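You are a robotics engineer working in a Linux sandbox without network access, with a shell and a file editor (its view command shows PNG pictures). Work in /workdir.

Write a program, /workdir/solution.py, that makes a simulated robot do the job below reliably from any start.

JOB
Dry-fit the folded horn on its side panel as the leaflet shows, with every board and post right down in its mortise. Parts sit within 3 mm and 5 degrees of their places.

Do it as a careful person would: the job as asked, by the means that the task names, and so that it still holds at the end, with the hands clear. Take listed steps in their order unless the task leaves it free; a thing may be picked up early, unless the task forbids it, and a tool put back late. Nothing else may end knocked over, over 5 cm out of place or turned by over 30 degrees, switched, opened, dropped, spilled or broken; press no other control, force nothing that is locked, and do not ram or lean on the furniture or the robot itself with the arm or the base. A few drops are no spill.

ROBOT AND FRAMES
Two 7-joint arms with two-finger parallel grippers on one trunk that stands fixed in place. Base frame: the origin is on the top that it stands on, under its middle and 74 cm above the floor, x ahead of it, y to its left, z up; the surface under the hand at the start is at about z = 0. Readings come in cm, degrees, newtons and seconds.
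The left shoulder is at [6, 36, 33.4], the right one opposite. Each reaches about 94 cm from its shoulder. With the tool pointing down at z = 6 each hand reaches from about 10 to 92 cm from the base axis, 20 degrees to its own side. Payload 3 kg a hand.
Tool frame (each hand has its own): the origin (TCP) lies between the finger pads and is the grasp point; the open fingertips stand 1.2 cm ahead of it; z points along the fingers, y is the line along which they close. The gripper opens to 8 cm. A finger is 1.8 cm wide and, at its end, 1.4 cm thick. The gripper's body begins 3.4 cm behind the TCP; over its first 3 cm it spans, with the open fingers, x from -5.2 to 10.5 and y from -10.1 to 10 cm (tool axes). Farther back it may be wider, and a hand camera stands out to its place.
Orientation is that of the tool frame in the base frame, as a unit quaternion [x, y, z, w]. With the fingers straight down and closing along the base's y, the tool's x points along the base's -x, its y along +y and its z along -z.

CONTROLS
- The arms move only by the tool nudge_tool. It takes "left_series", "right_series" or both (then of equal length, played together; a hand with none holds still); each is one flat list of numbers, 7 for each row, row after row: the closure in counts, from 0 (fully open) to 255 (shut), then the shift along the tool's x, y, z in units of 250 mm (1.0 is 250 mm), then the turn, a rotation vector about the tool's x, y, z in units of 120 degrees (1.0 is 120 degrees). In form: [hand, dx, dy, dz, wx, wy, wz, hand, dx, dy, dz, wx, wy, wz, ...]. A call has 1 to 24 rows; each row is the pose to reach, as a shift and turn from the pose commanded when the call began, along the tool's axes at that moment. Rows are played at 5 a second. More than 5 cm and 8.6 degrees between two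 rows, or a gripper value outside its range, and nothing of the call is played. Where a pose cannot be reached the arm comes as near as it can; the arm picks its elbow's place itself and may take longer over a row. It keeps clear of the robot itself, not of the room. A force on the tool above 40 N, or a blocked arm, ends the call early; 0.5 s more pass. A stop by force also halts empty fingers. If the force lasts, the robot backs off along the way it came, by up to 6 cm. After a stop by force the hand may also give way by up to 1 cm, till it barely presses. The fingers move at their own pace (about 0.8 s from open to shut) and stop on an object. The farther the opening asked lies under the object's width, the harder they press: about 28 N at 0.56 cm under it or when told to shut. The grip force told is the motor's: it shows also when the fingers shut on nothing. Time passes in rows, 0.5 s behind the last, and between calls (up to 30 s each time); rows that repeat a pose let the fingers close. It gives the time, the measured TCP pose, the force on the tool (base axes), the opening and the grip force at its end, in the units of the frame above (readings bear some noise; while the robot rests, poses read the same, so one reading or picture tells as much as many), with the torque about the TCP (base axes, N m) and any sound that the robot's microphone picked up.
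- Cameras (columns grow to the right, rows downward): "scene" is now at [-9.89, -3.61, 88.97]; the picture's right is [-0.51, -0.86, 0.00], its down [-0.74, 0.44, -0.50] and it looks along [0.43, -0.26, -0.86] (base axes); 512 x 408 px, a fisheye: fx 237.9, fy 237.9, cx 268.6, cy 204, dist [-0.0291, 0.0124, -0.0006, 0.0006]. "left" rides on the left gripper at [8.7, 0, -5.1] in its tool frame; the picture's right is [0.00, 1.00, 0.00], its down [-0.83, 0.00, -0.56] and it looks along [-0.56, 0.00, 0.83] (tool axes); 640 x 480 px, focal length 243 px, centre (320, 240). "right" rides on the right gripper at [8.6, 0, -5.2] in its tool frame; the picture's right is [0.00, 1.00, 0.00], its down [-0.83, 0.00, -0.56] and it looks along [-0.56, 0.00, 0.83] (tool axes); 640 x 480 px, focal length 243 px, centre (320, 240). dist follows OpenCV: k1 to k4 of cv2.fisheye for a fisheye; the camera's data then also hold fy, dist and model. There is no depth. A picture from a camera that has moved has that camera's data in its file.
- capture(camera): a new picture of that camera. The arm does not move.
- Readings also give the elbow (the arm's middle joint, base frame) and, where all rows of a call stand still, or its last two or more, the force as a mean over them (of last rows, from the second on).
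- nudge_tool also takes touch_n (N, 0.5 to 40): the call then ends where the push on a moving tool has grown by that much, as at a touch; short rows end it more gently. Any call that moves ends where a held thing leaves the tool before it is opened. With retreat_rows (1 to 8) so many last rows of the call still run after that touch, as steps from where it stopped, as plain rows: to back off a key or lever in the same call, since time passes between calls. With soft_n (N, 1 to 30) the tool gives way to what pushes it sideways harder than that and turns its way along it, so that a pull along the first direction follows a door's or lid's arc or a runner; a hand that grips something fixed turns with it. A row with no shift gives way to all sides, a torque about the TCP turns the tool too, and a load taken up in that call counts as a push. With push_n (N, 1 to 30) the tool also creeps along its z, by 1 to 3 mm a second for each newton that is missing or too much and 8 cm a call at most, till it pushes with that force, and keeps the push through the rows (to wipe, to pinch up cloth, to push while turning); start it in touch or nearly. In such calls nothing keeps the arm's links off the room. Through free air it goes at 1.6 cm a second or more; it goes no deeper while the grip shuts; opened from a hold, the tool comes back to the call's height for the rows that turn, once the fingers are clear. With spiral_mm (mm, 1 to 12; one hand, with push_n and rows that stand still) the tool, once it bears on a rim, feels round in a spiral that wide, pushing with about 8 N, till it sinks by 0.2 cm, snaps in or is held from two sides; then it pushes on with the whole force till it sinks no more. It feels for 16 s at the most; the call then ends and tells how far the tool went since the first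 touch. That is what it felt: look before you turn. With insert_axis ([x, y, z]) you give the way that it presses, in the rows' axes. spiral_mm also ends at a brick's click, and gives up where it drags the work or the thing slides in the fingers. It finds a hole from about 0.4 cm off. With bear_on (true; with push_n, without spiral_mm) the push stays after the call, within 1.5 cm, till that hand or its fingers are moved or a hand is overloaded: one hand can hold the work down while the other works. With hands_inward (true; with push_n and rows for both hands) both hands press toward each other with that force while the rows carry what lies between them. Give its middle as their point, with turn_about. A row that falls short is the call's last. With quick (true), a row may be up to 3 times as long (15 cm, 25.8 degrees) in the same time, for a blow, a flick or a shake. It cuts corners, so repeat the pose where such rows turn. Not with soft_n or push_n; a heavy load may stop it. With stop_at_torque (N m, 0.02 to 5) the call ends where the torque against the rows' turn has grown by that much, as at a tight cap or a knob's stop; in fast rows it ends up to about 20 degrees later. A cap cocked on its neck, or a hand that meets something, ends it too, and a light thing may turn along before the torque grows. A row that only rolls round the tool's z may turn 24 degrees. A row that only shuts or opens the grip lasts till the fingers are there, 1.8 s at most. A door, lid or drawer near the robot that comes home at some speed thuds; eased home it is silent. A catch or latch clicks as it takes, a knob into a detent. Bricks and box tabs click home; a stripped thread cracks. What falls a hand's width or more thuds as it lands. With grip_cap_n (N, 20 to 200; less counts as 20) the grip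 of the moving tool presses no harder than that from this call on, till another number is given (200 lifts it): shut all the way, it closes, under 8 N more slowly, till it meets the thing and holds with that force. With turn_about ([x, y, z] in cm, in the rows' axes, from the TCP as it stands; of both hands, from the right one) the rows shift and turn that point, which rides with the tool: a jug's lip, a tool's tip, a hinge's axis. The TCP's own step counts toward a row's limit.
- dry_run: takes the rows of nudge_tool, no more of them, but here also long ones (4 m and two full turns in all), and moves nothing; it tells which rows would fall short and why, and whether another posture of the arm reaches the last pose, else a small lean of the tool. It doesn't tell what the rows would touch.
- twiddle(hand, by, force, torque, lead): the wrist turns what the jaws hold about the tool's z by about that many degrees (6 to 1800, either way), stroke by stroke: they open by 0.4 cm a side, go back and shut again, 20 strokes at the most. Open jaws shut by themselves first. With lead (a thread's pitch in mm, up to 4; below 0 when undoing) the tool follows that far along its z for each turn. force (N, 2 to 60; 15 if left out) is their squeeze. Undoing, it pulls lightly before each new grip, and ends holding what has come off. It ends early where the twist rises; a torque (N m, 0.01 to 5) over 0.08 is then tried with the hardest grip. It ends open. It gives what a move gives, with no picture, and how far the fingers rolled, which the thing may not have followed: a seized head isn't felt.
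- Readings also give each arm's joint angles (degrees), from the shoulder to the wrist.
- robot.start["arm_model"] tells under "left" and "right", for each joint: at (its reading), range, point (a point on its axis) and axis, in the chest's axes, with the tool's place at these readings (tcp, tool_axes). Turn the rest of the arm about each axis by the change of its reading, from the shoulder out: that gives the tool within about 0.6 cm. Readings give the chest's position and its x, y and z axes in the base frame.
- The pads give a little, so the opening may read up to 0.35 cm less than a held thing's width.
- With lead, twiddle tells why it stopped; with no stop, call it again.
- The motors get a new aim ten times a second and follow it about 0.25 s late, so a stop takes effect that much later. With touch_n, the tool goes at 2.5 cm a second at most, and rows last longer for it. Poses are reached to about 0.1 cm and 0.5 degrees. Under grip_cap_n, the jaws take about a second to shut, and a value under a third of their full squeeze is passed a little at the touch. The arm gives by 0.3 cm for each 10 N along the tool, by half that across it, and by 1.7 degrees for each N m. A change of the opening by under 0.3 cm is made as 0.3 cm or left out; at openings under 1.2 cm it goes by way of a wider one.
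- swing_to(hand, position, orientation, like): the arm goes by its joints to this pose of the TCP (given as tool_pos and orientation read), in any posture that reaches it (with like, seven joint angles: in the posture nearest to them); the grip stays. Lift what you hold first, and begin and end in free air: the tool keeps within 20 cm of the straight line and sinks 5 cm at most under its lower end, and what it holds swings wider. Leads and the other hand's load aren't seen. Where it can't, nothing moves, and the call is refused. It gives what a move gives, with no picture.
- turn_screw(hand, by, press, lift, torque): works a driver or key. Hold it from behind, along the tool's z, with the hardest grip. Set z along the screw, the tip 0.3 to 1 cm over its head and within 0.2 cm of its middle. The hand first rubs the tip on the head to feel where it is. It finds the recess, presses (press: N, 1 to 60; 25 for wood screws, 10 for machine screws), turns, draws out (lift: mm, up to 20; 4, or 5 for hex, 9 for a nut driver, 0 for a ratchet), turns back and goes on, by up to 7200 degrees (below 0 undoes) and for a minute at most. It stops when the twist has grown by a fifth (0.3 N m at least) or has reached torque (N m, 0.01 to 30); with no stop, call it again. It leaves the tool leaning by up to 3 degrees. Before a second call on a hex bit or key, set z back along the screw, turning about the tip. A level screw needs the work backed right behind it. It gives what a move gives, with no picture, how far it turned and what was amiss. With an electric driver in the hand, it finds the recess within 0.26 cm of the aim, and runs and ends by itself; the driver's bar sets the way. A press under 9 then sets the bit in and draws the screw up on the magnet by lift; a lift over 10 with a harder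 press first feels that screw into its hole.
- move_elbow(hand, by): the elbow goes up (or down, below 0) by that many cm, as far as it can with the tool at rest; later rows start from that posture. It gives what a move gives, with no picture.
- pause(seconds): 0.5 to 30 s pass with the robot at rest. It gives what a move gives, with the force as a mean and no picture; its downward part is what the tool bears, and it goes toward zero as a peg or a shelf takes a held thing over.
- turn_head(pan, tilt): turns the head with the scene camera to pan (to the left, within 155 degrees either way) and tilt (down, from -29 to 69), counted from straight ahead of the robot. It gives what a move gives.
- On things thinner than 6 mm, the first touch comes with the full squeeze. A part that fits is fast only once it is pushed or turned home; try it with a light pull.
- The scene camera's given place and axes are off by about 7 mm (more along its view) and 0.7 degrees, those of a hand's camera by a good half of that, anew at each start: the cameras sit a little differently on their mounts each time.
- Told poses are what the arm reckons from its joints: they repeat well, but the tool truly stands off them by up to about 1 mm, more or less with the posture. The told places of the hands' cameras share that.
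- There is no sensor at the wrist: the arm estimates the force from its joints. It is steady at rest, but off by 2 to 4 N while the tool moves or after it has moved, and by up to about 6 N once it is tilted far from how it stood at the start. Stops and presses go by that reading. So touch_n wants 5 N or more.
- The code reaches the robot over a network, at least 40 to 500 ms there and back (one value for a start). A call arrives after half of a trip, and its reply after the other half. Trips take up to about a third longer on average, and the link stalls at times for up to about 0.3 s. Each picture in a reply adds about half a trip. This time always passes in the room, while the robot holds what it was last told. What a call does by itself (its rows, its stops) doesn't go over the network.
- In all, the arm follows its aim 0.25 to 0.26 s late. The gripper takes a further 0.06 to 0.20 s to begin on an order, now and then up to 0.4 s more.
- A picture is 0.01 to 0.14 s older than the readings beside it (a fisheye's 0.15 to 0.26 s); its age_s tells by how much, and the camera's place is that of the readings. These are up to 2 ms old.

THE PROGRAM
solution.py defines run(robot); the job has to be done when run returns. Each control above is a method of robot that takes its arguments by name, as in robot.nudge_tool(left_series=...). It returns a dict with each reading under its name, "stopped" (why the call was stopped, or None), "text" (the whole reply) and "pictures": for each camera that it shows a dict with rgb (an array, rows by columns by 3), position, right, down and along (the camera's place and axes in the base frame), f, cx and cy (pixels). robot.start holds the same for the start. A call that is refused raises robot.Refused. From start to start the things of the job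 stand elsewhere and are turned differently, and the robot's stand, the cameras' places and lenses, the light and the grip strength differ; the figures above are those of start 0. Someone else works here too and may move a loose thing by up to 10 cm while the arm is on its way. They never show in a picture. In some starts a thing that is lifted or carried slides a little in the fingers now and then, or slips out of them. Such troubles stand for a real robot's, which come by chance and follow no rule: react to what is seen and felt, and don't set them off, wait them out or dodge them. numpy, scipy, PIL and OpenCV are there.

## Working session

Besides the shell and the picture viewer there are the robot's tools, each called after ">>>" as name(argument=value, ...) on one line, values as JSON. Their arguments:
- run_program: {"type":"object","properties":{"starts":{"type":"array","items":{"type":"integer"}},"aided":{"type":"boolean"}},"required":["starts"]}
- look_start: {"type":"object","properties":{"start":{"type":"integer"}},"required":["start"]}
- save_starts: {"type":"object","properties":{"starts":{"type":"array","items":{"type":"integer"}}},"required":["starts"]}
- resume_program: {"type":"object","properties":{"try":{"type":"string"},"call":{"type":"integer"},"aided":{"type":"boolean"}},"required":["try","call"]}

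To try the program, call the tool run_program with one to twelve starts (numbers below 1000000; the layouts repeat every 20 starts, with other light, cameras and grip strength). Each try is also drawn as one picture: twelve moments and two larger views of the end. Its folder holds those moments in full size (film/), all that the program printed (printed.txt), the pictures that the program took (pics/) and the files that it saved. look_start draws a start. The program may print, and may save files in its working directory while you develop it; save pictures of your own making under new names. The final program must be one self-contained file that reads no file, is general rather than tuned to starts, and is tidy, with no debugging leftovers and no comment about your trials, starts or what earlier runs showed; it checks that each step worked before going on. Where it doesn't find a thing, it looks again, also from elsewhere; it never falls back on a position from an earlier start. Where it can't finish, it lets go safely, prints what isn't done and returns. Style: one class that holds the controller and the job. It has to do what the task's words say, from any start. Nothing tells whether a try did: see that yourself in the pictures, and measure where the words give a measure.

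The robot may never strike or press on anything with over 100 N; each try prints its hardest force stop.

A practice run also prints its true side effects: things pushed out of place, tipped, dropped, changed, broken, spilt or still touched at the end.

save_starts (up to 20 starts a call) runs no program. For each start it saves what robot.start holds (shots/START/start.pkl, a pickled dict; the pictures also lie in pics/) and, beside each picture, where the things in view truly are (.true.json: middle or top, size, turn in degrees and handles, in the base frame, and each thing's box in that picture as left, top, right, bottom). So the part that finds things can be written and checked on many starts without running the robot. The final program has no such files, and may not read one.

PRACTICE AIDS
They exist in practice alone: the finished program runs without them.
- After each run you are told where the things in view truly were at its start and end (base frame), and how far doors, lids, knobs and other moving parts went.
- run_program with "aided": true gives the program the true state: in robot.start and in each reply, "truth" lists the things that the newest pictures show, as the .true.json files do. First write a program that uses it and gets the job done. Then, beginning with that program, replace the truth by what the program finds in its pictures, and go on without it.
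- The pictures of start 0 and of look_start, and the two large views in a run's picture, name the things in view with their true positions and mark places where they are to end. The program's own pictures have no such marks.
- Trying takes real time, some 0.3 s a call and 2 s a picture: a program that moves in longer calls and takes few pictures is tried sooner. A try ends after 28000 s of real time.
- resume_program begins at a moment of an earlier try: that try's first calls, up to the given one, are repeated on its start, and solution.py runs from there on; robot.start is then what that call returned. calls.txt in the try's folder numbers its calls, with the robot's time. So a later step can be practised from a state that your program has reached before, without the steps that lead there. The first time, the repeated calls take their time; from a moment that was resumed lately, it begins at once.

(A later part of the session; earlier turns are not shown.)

```bash
cd /workdir/dev; ls; wc -l sol.py; cat build.sh; cat wrap.py; sed -n 1,420p sol.py
```

```text
ba0.py
ba1.npy
ba1.py
build.sh
det.py
exp1.py
exp2.py
exp3.py
exp4.py
exp5.py
flt.py
ik0.py
last.sh
lib0.py
mv.py
n.sh
old.py
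plan0.py
res.py
rp.py
sol.py
sol_v1.py
sol_v2.py
sol_v3.py
sol_v4.py
sol_v5a.py
sol_v5b.py
t_air.py
t_cal.py
t_dbg.py
t_dbg2.py
t_dbg3.py
t_drift.py
t_face.py
t_find.py
t_find2.py
t_hand.py
t_hand2.py
t_ho.py
t_panel.py
t_plan.py
t_surv.py
t_surv0.py
t_sw.py
t_wall.py
u.py
v1.py
wall.py
wrap.py
wrap_aided.py
x1.py
x2.py
xa.py
xl.py
1556 sol.py
cd /workdir; python3 - "$1" <<'PY'
import sys
s=open('dev/sol.py').read()
s=s[:s.index('\n\ndef run(robot):')]
open('solution.py','w').write(s+open('dev/wrap.py').read().replace('DROPS = {}','DROPS = '+(sys.argv[1] or '{}')))
PY
python3 -c "import solution; print('built', solution.DROPS)"


import pickle, sys
np.set_printoptions(suppress=True, precision=2, linewidth=200)
DROPS = {}
TRUE = {"spine board": "spine", "deflector board": "deflector", "baffle board": "baffle", "beech brace post": "post"}


class Slippery:
    """Opens the fingers for a moment after so many rows, as a slip would."""
    def __init__(self, robot):
        self.inner, self.left = robot, None

    def __getattr__(self, name):
        return getattr(self.inner, name)

    def nudge_tool(self, **args):
        key = next(k for k in args if k.endswith("_series"))
        rows = np.reshape(args[key], (-1, 7)).astype(float)
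        if self.left is None or self.left >= len(rows):
            self.left = self.left and self.left - len(rows)
            return self.inner.nudge_tool(**args)
        k, self.left = self.left, None
        rows = np.vstack([rows, rows[-1:], rows[-1:]])[:min(24, k + 2)]
        rows[k:, 0] = self.wide
        self.inner.nudge_tool(**{key: [int(v) if i % 7 == 0 else float(v) for i, v in enumerate(rows.ravel())]})
        self.inner.pause(seconds=0.5)
        return dict(self.inner.nudge_tool(**{key: [255, 0, 0, 0, 0, 0, 0] * 4}), stopped="INJECTED DROP")


class Practice(HornFitter):
    def bring(self, seat):
        part = self.load.part
        if DROPS and self.dice.random() < DROPS.get(part.name, DROPS.get("any", 0)) and self.drops < DROPS["most"] and not part.stray:
            self.drops += 1
            self.robot.left, self.robot.wide = int(self.dice.integers(3, 20)), round(255 * (1 - (self.girth(part.name) + 0.5) / 8))
            self.note("INJECT", part.name, self.robot.left)
        try:
            super().bring(seat)
        finally:
            if DROPS:
                self.robot.left = None

    def __init__(self, robot):
        self.log, self.count, self.lines, self.worst = [], 0, [], 0
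        self.first = {k: v for k, v in robot.start.items() if k != "pictures"}
        self.dice, self.drops = np.random.default_rng(int(robot.start["pictures"]["left"]["rgb"].sum()) if DROPS else 0), 0
        robot = Slippery(robot) if DROPS else robot
        if "STATE" not in globals():
            return super().__init__(robot)
        self.first = STATE["start"]
        fake = dict(position=(0, 0, 0), right=(1, 0, 0), down=(0, 1, 0), along=(0, 0, 1))
        super().__init__(SimpleNamespace(start=dict(STATE["start"], pictures=dict(left=fake, right=fake))))
        self.robot = robot
        self.reading = robot.pause(seconds=0.5)
        self.mount, self.panel = STATE["mount"], STATE["panel"]
        self.parts = [Part(**p) for p in STATE["parts"]]
        self.slots = [SimpleNamespace(name=n, pose=p) for n, p in STATE["slots"]]
        self.aim = {hand: self.tool(hand) for hand in HANDS}
        self.aim[STATE["hand"]] = STATE["aim"]
        self.opening = {hand: self.width(hand) for hand in HANDS}
        self.parked = {hand: hand != STATE["hand"] for hand in HANDS}

    def note(self, *items):
        line = f"[{self.reading['t']:.0f}s #{self.count}] " + " ".join(str(round(float(i), 2) if isinstance(i, (float, np.floating)) else i) for i in items)
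        self.lines.append(line.replace("np.float64", ""))

    def play(self, hand, rows, **options):
        t = self.reading["t"]
        done = super().play(hand, rows, **options)
        if sys._getframe(2).f_code.co_name == "bring" and sys._getframe(1).f_code.co_name == "cruise":
            self.note("carry", len(rows), "rows", self.reading["t"] - t, "s")
        joints = self.reading[hand + "_joint angles"]
        if (hand in self.panel and apply(inv(self.panel[hand]), self.reading[hand + "_elbow"])[1] < -34.5) or "JOINTS" in globals():
            self.note("joints", hand, sys._getframe(2).f_code.co_name, np.array(joints), np.array(self.reading[hand + "_elbow"]))
        if not done:
            self.note("STOP", hand, sys._getframe(2).f_code.co_name, (self.reading["stopped"] or [l for l in self.reading["text"].split("\n") if "reach" in l][0])[:150])
        if "heard" in self.reading["text"]:
            self.note("SOUND", [l for l in self.reading["text"].split("\n") if "heard" in l])
        return done

    def tuck(self, hand):
        before, aim, t = np.array(self.reading[hand + "_joint angles"]), self.aim[hand], self.reading["t"]
        super().tuck(hand)
        if self.reading["t"] > t and (abs(before[2]) > 40 or abs(self.reading[hand + "_joint angles"][2]) > 15 or self.reading["stopped"]):
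            self.note("tuck", hand, before, np.array(self.reading[hand + "_joint angles"]), twist(inv(aim) @ self.aim[hand]), self.reading["t"] - t, self.reading["stopped"])

    def look(self, hand):
        reply = self.robot.capture(camera=hand)
        picture = reply["pictures"][hand]
        truth = reply.get("truth", [])
        self.count += 1
        self.log.append(dict(hand=hand, picture={k: v for k, v in picture.items() if k != "rgb"}, width=self.width(hand), truth=truth,
                             mount=self.mount[hand], panel=self.panel.get(hand), by=sys._getframe(1).f_code.co_name,
                             parts=[dict(vars(p)) for p in self.parts], slots=[(s.name, s.pose) for s in self.slots], aim=self.aim[hand], tool=self.tool(hand),
                             load=self.load and (self.load.part.name, self.load.pose, getattr(self.load, "seen", None))))
        if self.load and truth and self.load.hand == hand:
            want = self.tool(hand) @ self.load.pose @ frame(z=HEIGHT / 2)
            near = [t for t in truth if TRUE.get(t["name"], t["name"]) == self.load.part.name]
            if near:
                t = min(near, key=lambda t: norm(t["centre"] - want[:3, 3]))
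                self.note("   truth", apply(inv(want), t["centre"]), t["tilt"])
        return self.view_of(hand, picture)

    def check_load(self):
        before = self.load.pose
        pitch = super().check_load()
        change = numbers(inv(before) @ self.load.pose)
        if np.abs(change).max() > 0.01:
            self.note("SLID" if abs(change[2]) > 0.4 else "moved", self.load.part.name, change)
        return pitch


def run(robot):
    job = Practice(robot)
    try:
        go(job) if "STATE" in globals() else job.run()
    except Exception:
        import traceback
        print(traceback.format_exc()[-900:])
    finally:
        open("notes.txt", "w").write("\n".join(job.lines))
        for line in [l for l in job.lines if any(k in l for k in ("reach", "blocked", "INJECT "))][:4]:
            print(line[:100])
        pickle.dump(dict(log=job.log, start=job.first, mount=job.mount, panel=job.panel,
                         parts=[dict(vars(p)) for p in job.parts]), open("log.pkl", "wb"))
"""Dry-fit the folded horn: set eight boards and two posts into the mortises of the side panel.

Lengths are in cm and angles in degrees; poses are 4 x 4 matrices. The panel's frame lies in the
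middle of its top, x toward the spine's mortise. A part's frame lies in the middle of its foot,
x along the board and z up.
"""
import contextlib
import dataclasses
import functools
import itertools
from collections import Counter
from types import SimpleNamespace

import cv2
import numpy as np
from numpy.linalg import inv, norm
from scipy.optimize import least_squares
from scipy.spatial import KDTree
from scipy.spatial.transform import Rotation

PANEL_SIZE = (22.0, 30.0, 1.5)
HEIGHT, THICKNESS, TENON, SHOULDER = 8.7, 0.9, 0.6, 2.0
POST_RADIUS, PIN_RADIUS = 0.9, 0.475
BAFFLE_HOLE = (5.4, 2.4)
RACK_FLOOR = -0.9
BACK_WALL, SIDE_WALL = 36.0, -50.0
# The racks, the panel and the tray beside the kit: middle, half size and height over the panel's top.
PLATFORMS = (((0, 28), (14, 7.5), -0.3), ((0, -28), (14, 7.5), -0.3), ((0, 0), (11, 15), 0.0), ((0, 64), (14, 20), 1.5))
LENGTHS = {"spine": 26.6, "long divider": 16.4, "medium divider": 14.0, "short divider": 11.5,
           "deflector": 7.6, "post": 0.0, "baffle": 18.0, "end board": 20.6}
# The leaflet's steps in their order: the part and its mortise on the panel (x, y, turn).
STEPS = (
    ("spine", (9.85, 0.0, 90.0)),
    ("long divider", (-1.11, 5.95, 0.0)),
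    ("medium divider", (2.26, 2.10, 5.0)),
    ("short divider", (-3.52, -3.57, 5.0)),
    ("deflector", (6.10, -10.10, 45.0)),
    ("post", (3.5, 9.9, 0.0)),
    ("post", (-5.5, -9.0, 0.0)),
    ("baffle", (-9.85, 4.32, 90.0)),
    ("end board", (0.0, 13.85, 0.0)),
    ("end board", (0.0, -13.85, 0.0)),
)

HANDS = ("right", "left")
MIDDLE = np.array([[1, 0, 0, 0], [0, 1, 0, 0], [0, 0, 1, HEIGHT / 2], [0, 0, 0, 1.0]])
SQUARE = np.array([(-1, -1, 0), (1, -1, 0), (1, 1, 0), (-1, 1, 0)])
ROLLS = np.tile(np.eye(4), (49, 1, 1))
ROLLS[:, :3, :3] = Rotation.from_euler("x", np.linspace(-120, 120, 49)[:, None], degrees=True).as_matrix()
DOWN = np.diag([-1.0, 1.0, -1.0, 1.0])
GRIPPER = np.array([(0, -10, -3.4), (0, 10, -3.4), (10.5, 0, -3.4), (-5.2, 0, -3.4)])
UNDERSIDE = np.array([(x, y, -3.4) for x in np.arange(-5.2, 10.5, 0.4) for y in np.arange(-10.2, 10.3, 0.6)
                      if abs(x) < 2.5 or abs(y) < 2.0])
BODY = np.vstack([UNDERSIDE - (0, 0, back) for back in (0, 1.5, 3, 4.5, 6)])
FINGERS = np.array([(x, share * back, z) for x in (-1.1, 0, 1.1) for share in (-1, -0.65, -0.3, 0.3, 0.65, 1)
                    for z, back in ((1.2, 1.4), (-0.45, 1.7), (-1.3, 2.05), (-2.1, 2.4), (-2.6, 2.4))])
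PARK_AZIMUTH = {"right": 0.0, "left": 40.0}
PARK_RADIUS, PARK_HEIGHT = 40.0, {"right": 62.0, "left": 40.0}
GRIP_DEPTHS = (2.7, 2.3, 1.9, 1.5)
FINGER_GAPS = (0.6, 0.4, 0.22)
CARRY_HEIGHT = 19.5
SLIDE_ROOM = 3.6
FULL_OPENING = 8.0
HAND_OVER_HEIGHT = 38.0
# Where the tool looks down from (ahead, aside, height, tilt): stations for a first look, and others for a second.
STATIONS = (((6, 0, 25, 25), (3, 7, 22, 25), (3, -7, 22, 25), (-3, 0, 24, 15)),
            ((9, 5, 19, 25), (9, -5, 19, 25), (0, -5, 20, 10), (0, 5, 20, 10)))
# Offsets (along, across) at which a tenon is tried in its mortise, one after the other.
TRIALS = ((0, 0), (0.2, 0), (-0.2, 0), (0.1, 0.18), (-0.1, -0.18), (0.1, -0.18), (-0.1, 0.18), (0.4, 0), (-0.4, 0),
          (0, 0.36), (0, -0.36), (0.3, 0.18), (-0.3, -0.18), (0.3, -0.18), (-0.3, 0.18), (0.6, 0), (-0.6, 0))
MOST_MOVES = 70


class Unfinished(Exception):
    """The job cannot be brought to its end."""


class Astray(Exception):
    """A part is not where it was taken to be."""


@dataclasses.dataclass(eq=False)
class Part:
    """A board or post: it stands in the mortise of step `seat`, stands in a rack, or has strayed.

    For the baffle, `opening` tells toward which end of its x axis the opening lies, once that is known.
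    """
    name: str
    pose: np.ndarray
    seat: int = None
    stray: bool = True
    opening: int = 0


def frame(x=0.0, y=0.0, z=0.0, yaw=0.0, pitch=0.0, roll=0.0):
    pose = np.eye(4)
    pose[:3, :3] = Rotation.from_euler("ZYX", [yaw, pitch, roll], degrees=True).as_matrix()
    pose[:3, 3] = x, y, z
    return pose


def numbers(pose):
    """The inverse of frame()."""
    return np.r_[pose[:3, 3], Rotation.from_matrix(pose[:3, :3]).as_euler("ZYX", degrees=True)]


def twist(pose):
    return np.r_[pose[:3, 3], Rotation.from_matrix(pose[:3, :3]).as_rotvec(degrees=True)]


def apply(pose, points):
    return np.asarray(points, float) @ pose[:3, :3].T + pose[:3, 3]


def raised(pose, by, way=(0, 0, 1)):
    return frame(*np.multiply(way, by)) @ pose


def at_height(pose, z):
    return raised(pose, z - pose[2, 3])


def aloft(pose):
    return at_height(pose, max(CARRY_HEIGHT, pose[2, 3]))


def turned(pose, *change):
    """A part's pose after a shift and turn of its middle."""
    return pose @ MIDDLE @ frame(*change) @ inv(MIDDLE)


def lean(pose):
    return np.degrees(np.arccos(min(1, abs(pose[2, 2]))))


class HornFitter:
    def __init__(self, robot):
        self.robot = robot
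        self.reading = robot.start
        self.aim = {hand: self.tool(hand) for hand in HANDS}
        self.opening = dict.fromkeys(HANDS, FULL_OPENING)
        self.parked = dict.fromkeys(HANDS, False)
        self.mount = {hand: inv(self.tool(hand)) @ self.told_pose(robot.start["pictures"][hand]) for hand in HANDS}
        self.panel = {}
        self.parts, self.slots, self.tried = [], [], []
        self.last_feet = {}
        self.load = None
        self.arms = {}
        for hand in HANDS:
            model = robot.start["arm_model"][hand]
            chest = np.array(robot.start["chest position"])
            home = np.eye(4)
            home[:3, :3], home[:3, 3] = np.transpose(model["tool_axes"]), chest + model["tcp"]
            axes = np.array(model["axis"])
            self.arms[hand] = SimpleNamespace(
                at=np.array(model["at"]), limits=np.array(model["range"]), home=home,
                points=chest + model["point"], axes=axes / norm(axes, axis=1)[:, None],
                shoulder=(chest + model["point"][0])[:2], sense=np.sign(axes[0, 2]))

    # ---------------------------------------------------------------- reach

    @staticmethod
    def other(hand):
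        return HANDS[hand == HANDS[0]]

    def forward(self, hand, joints):
        """The tool's pose, and each joint's point and axis."""
        arm = self.arms[hand]
        turns = Rotation.from_rotvec(arm.axes * np.radians(joints - arm.at)[:, None]).as_matrix()
        chain, points, axes = np.eye(4), [], []
        for turn, point, axis in zip(turns, arm.points, arm.axes):
            points.append(apply(chain, point))
            axes.append(chain[:3, :3] @ axis)
            link = np.eye(4)
            link[:3, :3], link[:3, 3] = turn, point - turn @ point
            chain = chain @ link
        return chain @ arm.home, np.array(points), np.array(axes)

    def polar(self, hand, position):
        dx, dy = position[:2] - self.arms[hand].shoulder
        return np.hypot(dx, dy), np.degrees(np.arctan2(dy, dx))

    def wrist_roll(self, hand, pose):
        """About where the last joint stands at this pose."""
        arm = self.arms[hand]
        roll = arm.sense * (self.polar(hand, pose[:3, 3])[1] - numbers(pose @ DOWN)[3])
        low = arm.limits[6].mean() - 180
        return (roll - low) % 360 + low

    @staticmethod
    def intrusion(points):
        """How far these points (panel frame) reach into the room kept free before the leaflet and the two walls."""
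        x, y, z = np.transpose(points)
        leaflet = np.min([x - 15.2 - 0.58 * z, 25 - np.abs(y + 3), 27 - z], 0)
        return np.max([leaflet, x - BACK_WALL + 4, SIDE_WALL + 5 - y])

    def elbow_room(self, hand, joints):
        """How much nearer to the side wall the elbow may go from these joint angles."""
        if hand not in self.panel or joints is None:
            return np.inf
        return apply(inv(self.panel[hand]), self.forward(hand, joints)[1][2])[1] - SIDE_WALL - 15.5

    def solve(self, hand, joints, pose, free=slice(None)):
        """The joint angles that give this pose after the least motion of the free joints, or None."""
        joints = np.array(joints, float)
        for _ in range(25):
            tool, points, axes = self.forward(hand, joints)
            turn = Rotation.from_matrix(pose[:3, :3] @ tool[:3, :3].T).as_rotvec()
            error = np.r_[pose[:3, 3] - tool[:3, 3], 30 * turn]
            if norm(error) < 0.03:
                return joints
            jacobian = np.c_[np.cross(axes, tool[:3, 3] - points), 30 * axes].T[:, free]
            step = np.degrees(jacobian.T @ np.linalg.solve(jacobian @ jacobian.T + 0.5 * np.eye(6), error))
            joints[free] += step * min(1, 20 / np.abs(step).max())
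        return None

    def posture(self, hand, pose):
        """The joint angles that give this pose with the elbow tucked in, straight over the arm, or None."""
        azimuth = self.arms[hand].sense * self.polar(hand, pose[:3, 3])[1]
        return self.solve(hand, (azimuth, 0, 0, 140, 0, 40, self.wrist_roll(hand, pose)), pose, [0, 1, 3, 4, 5, 6])

    def reachable(self, hand, pose):
        """Whether the arm gets there with its elbow tucked in, clear of its limits and of what stands around the kit."""
        arm, other = self.arms[hand], self.arms[self.other(hand)]
        outline, wrist = apply(pose, GRIPPER)[:, :2], apply(pose, [(0, 0, -12), (0, 0, -25)])[:, :2]
        if any(norm(points - shoulder, axis=1).min() < room for points, shoulder, room in (
                (outline, arm.shoulder, 13), (outline, other.shoulder, 13), (wrist, other.shoulder, 21.5))):
            return False
        if self.intrusion(apply(inv(self.panel[hand]) @ pose, GRIPPER)) > 0:
            return False
        joints, roll, (low, high) = self.posture(hand, pose), self.wrist_roll(hand, pose), arm.limits[6]
        return bool(joints is not None and 42 < joints[3] < arm.limits[3, 1] - 2.5 and joints[5] > -3 and abs(joints[4]) < 100
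                    and low + 8 < min(roll, joints[6]) and max(roll, joints[6]) < high - 8 and self.elbow_room(hand, joints) > 0)

    def route(self, hand, start, goal, load=None):
        """Poses from start to goal that keep off the shoulder, the leaflet and the wall, and turn the way the wrist can.

        load holds the corners of a carried part, in the tool's frame.
        """
        arm = self.arms[hand]
        a, b = numbers(start @ DOWN), numbers(goal @ DOWN)
        a[3], b[3] = self.wrist_roll(hand, start), self.wrist_roll(hand, goal)
        nearest = min(self.polar(hand, a)[0], self.polar(hand, b)[0]), max(self.polar(hand, a)[0], self.polar(hand, b)[0])
        outline = GRIPPER if load is None else np.vstack([GRIPPER, load])
        count = 1 + int(max(norm(b[:3] - a[:3]) / 2, np.abs(b[3:] - a[3:]).max() / 4))
        poses = []
        for share in np.arange(1, count) / count:
            now = a + (b - a) * share
            radius, azimuth = self.polar(hand, now)
            wanted = min(nearest[0] + 12 * min(share, 1 - share), nearest[1], 36.0)
            now[:2] = arm.shoulder + (now[:2] - arm.shoulder) * max(1, wanted / radius)
            now[3] = azimuth - arm.sense * now[3]
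            pose = frame(*now) @ DOWN
            if hand in self.panel:
                panel = self.panel[hand]
                for _ in range(12 * bool(arm.shoulder[1] - panel[1, 3] < SIDE_WALL + 33)):
                    if self.elbow_room(hand, self.posture(hand, pose)) > 1:
                        break
                    pose[:3, 3] += frame(yaw=azimuth)[:3, 0]
                corners = apply(inv(panel) @ pose, outline)
                excess = (corners[:, 0] - 13.5 - 0.5 * corners[:, 2]).max()
                pose[:3, 3] -= panel[:3, 0] * np.clip(excess, 0, 40 * min(share, 1 - share))
            poses.append(pose)
        return poses + [goal]

    # ---------------------------------------------------------------- motion

    def tool(self, hand):
        pose = np.eye(4)
        pose[:3, :3] = Rotation.from_quat(self.reading[hand + "_orientation"]).as_matrix()
        pose[:3, 3] = self.reading[hand + "_tool_pos"]
        return pose

    def width(self, hand):
        return self.reading[hand + "_width"]

    @staticmethod
    def rows(start, poses, step, turn=7.5):
        """Evenly spaced poses along the way from start through the given ones, `step` cm or `turn` degrees apart at most."""
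        knots = [start] + list(poses)
        legs = [twist(inv(a) @ b) for a, b in zip(knots, knots[1:])]
        ends = np.cumsum([0] + [max(norm(leg[:3]) / step, norm(leg[3:]) / turn, 1e-6) for leg in legs])
        rows = []
        for mark in np.linspace(0, ends[-1], int(np.ceil(ends[-1])) + 1)[1:]:
            index = min(np.searchsorted(ends, mark), len(legs)) - 1
            part = legs[index] * (mark - ends[index]) / (ends[index + 1] - ends[index])
            shift = frame(*part[:3])
            shift[:3, :3] = Rotation.from_rotvec(part[3:], degrees=True).as_matrix()
            rows.append(knots[index] @ shift)
        return rows

    def move(self, hand, poses, step=4.0, rest=1, **options):
        """Take the tool through the poses at `step` cm a row; tell whether it got there unhindered."""
        return self.play(hand, self.rows(self.aim[hand], poses, step) + [poses[-1]] * rest, **options)

    def play(self, hand, rows, **options):
        closure = round(255 * (1 - self.opening[hand] / FULL_OPENING))
        for first in range(0, len(rows), 23):
            batch = rows[first:first + 23]
            series = []
            for row in batch:
                change = twist(inv(self.aim[hand]) @ row)
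                series += [closure, *(change[:3] / 25).tolist(), *(change[3:] / 120).tolist()]
            self.reading = self.robot.nudge_tool(**{hand + "_series": series}, **options)
            self.aim[hand] = batch[-1]
            if self.reading["stopped"] or "out of reach" in self.reading["text"]:
                self.aim[hand] = self.tool(hand)
                return False
        return True

    def grip(self, hand, opening):
        self.opening[hand] = opening
        self.play(hand, [self.aim[hand]] * 3)

    def tuck(self, hand):
        """Bring the elbow back over the arm while the tool stays where it is, in free air."""
        pose = self.aim[hand]
        joints = self.posture(hand, pose)
        if joints is not None and pose[2, 3] > CARRY_HEIGHT - 2:
            with contextlib.suppress(self.robot.Refused):
                self.reading = self.robot.swing_to(hand=hand, position=pose[:3, 3].tolist(), like=joints.tolist(),
                                                   orientation=Rotation.from_matrix(pose[:3, :3]).as_quat().tolist())
                self.aim[hand] = self.tool(hand)

    def rows_before_tuck(self, hand, rows):
        """How many of the rows can be played before the elbow drifts too far aside, or toward the wall."""
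        joints = self.reading[hand + "_joint angles"]
        for count, (previous, row) in enumerate(zip([self.aim[hand]] + rows, rows)):
            drift, joints = abs(joints[2]), self.solve(hand, joints, row)
            if joints is None:
                break
            if previous[2, 3] > CARRY_HEIGHT - 2 and drift > 6 and (abs(joints[2]) > 40 or self.elbow_room(hand, joints) < 0):
                return count
        return len(rows)

    def cruise(self, hand, rows):
        """Play rows through free air, with a halt wherever the elbow has to be tucked in."""
        least = 0
        while rows:
            count = max(least, self.rows_before_tuck(hand, rows))
            if not self.play(hand, rows[:count]):
                return False
            rows, least = rows[count:], 2
            if rows:
                self.tuck(hand)
        return True

    def travel(self, hand, goal, height=0.0, load=None, step=4.0):
        """Go up to `height`, across and down to the goal."""
        start = self.aim[hand]
        over_start, over_goal = (at_height(pose, max(height, pose[2, 3])) for pose in (start, goal))
        poses = [over_start] + self.route(hand, over_start, over_goal, load) + [goal]
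        arrived = self.cruise(hand, self.rows(start, poses, step) + [goal])
        if abs(self.reading[hand + "_joint angles"][2]) > 20:
            self.tuck(hand)
        return arrived

    def park_pose(self, hand, z):
        azimuth = PARK_AZIMUTH[hand]
        return frame(*self.arms[hand].shoulder, z, azimuth) @ frame(PARK_RADIUS) @ DOWN

    def park(self, hand):
        if not self.parked[hand]:
            low = self.park_pose(hand, 34.0)
            start = at_height(self.aim[hand], max(self.aim[hand][2, 3], 22.0 if hand in self.panel else 34.0))
            poses = [start] + self.route(hand, start, low) + [self.park_pose(hand, PARK_HEIGHT[hand])]
            self.cruise(hand, self.rows(self.aim[hand], poses, 4.0))
            if abs(self.reading[hand + "_joint angles"][2]) > 10:
                self.tuck(hand)
            self.parked[hand] = True

    def engage(self, hand):
        """Give this hand the bench to itself."""
        self.park(self.other(hand))
        if self.parked[hand]:
            self.move(hand, [self.park_pose(hand, 34.0)], rest=0)
            self.parked[hand] = False

    # ---------------------------------------------------------------- pictures

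    def look(self, hand):
        return self.view_of(hand, self.robot.capture(camera=hand)["pictures"][hand])

    @staticmethod
    def told_pose(picture):
        pose = np.eye(4)
        axes = np.transpose([picture[key] for key in ("right", "down", "along")])
        pose[:3, :3], pose[:3, 3] = Rotation.from_matrix(axes).as_matrix(), picture["position"]
        return pose

    def view_of(self, hand, picture):
        tool = self.tool(hand)
        image = cv2.GaussianBlur(np.asarray(picture["rgb"], np.float32), (0, 0), 0.6)
        camera = tool @ self.mount[hand]
        return SimpleNamespace(image=image, f=picture["f"], centre=np.array([picture["cx"], picture["cy"]]), tool=tool,
                               camera=camera, eye=inv(self.panel.get(hand, np.eye(4))) @ camera, gap=self.width(hand) / 2)

    @staticmethod
    def project(view, camera, points):
        local = (points - camera[:3, 3]) @ camera[:3, :3]
        return view.centre + view.f * local[..., :2] / np.maximum(local[..., 2:], 1e-3)

    @staticmethod
    def blocked(eye, points, boxes):
        """Which points lie behind one of the boxes (low corner, high corner), seen from the eye."""
        rays = points - eye
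        rays = np.where(np.abs(rays) < 1e-9, 1e-9, rays)
        hidden = np.zeros(points.shape[:-1], bool)
        for low, high in boxes:
            a, b = (np.array(low) - eye) / rays, (np.array(high) - eye) / rays
            enter, leave = np.minimum(a, b).max(-1), np.maximum(a, b).min(-1)
            hidden |= (enter < leave) & (enter < 1) & (leave > 0)
        return hidden

    def in_sight(self, view, camera, points, border=4):
        """Which points fall inside the picture and are not behind the gripper."""
        pixels = self.project(view, camera, points)
        size = np.array(view.image.shape[1::-1])
        inside = ((pixels > border) & (pixels < size - 1 - border)).all(-1)
        mount, gap = inv(view.tool) @ view.camera, view.gap
```

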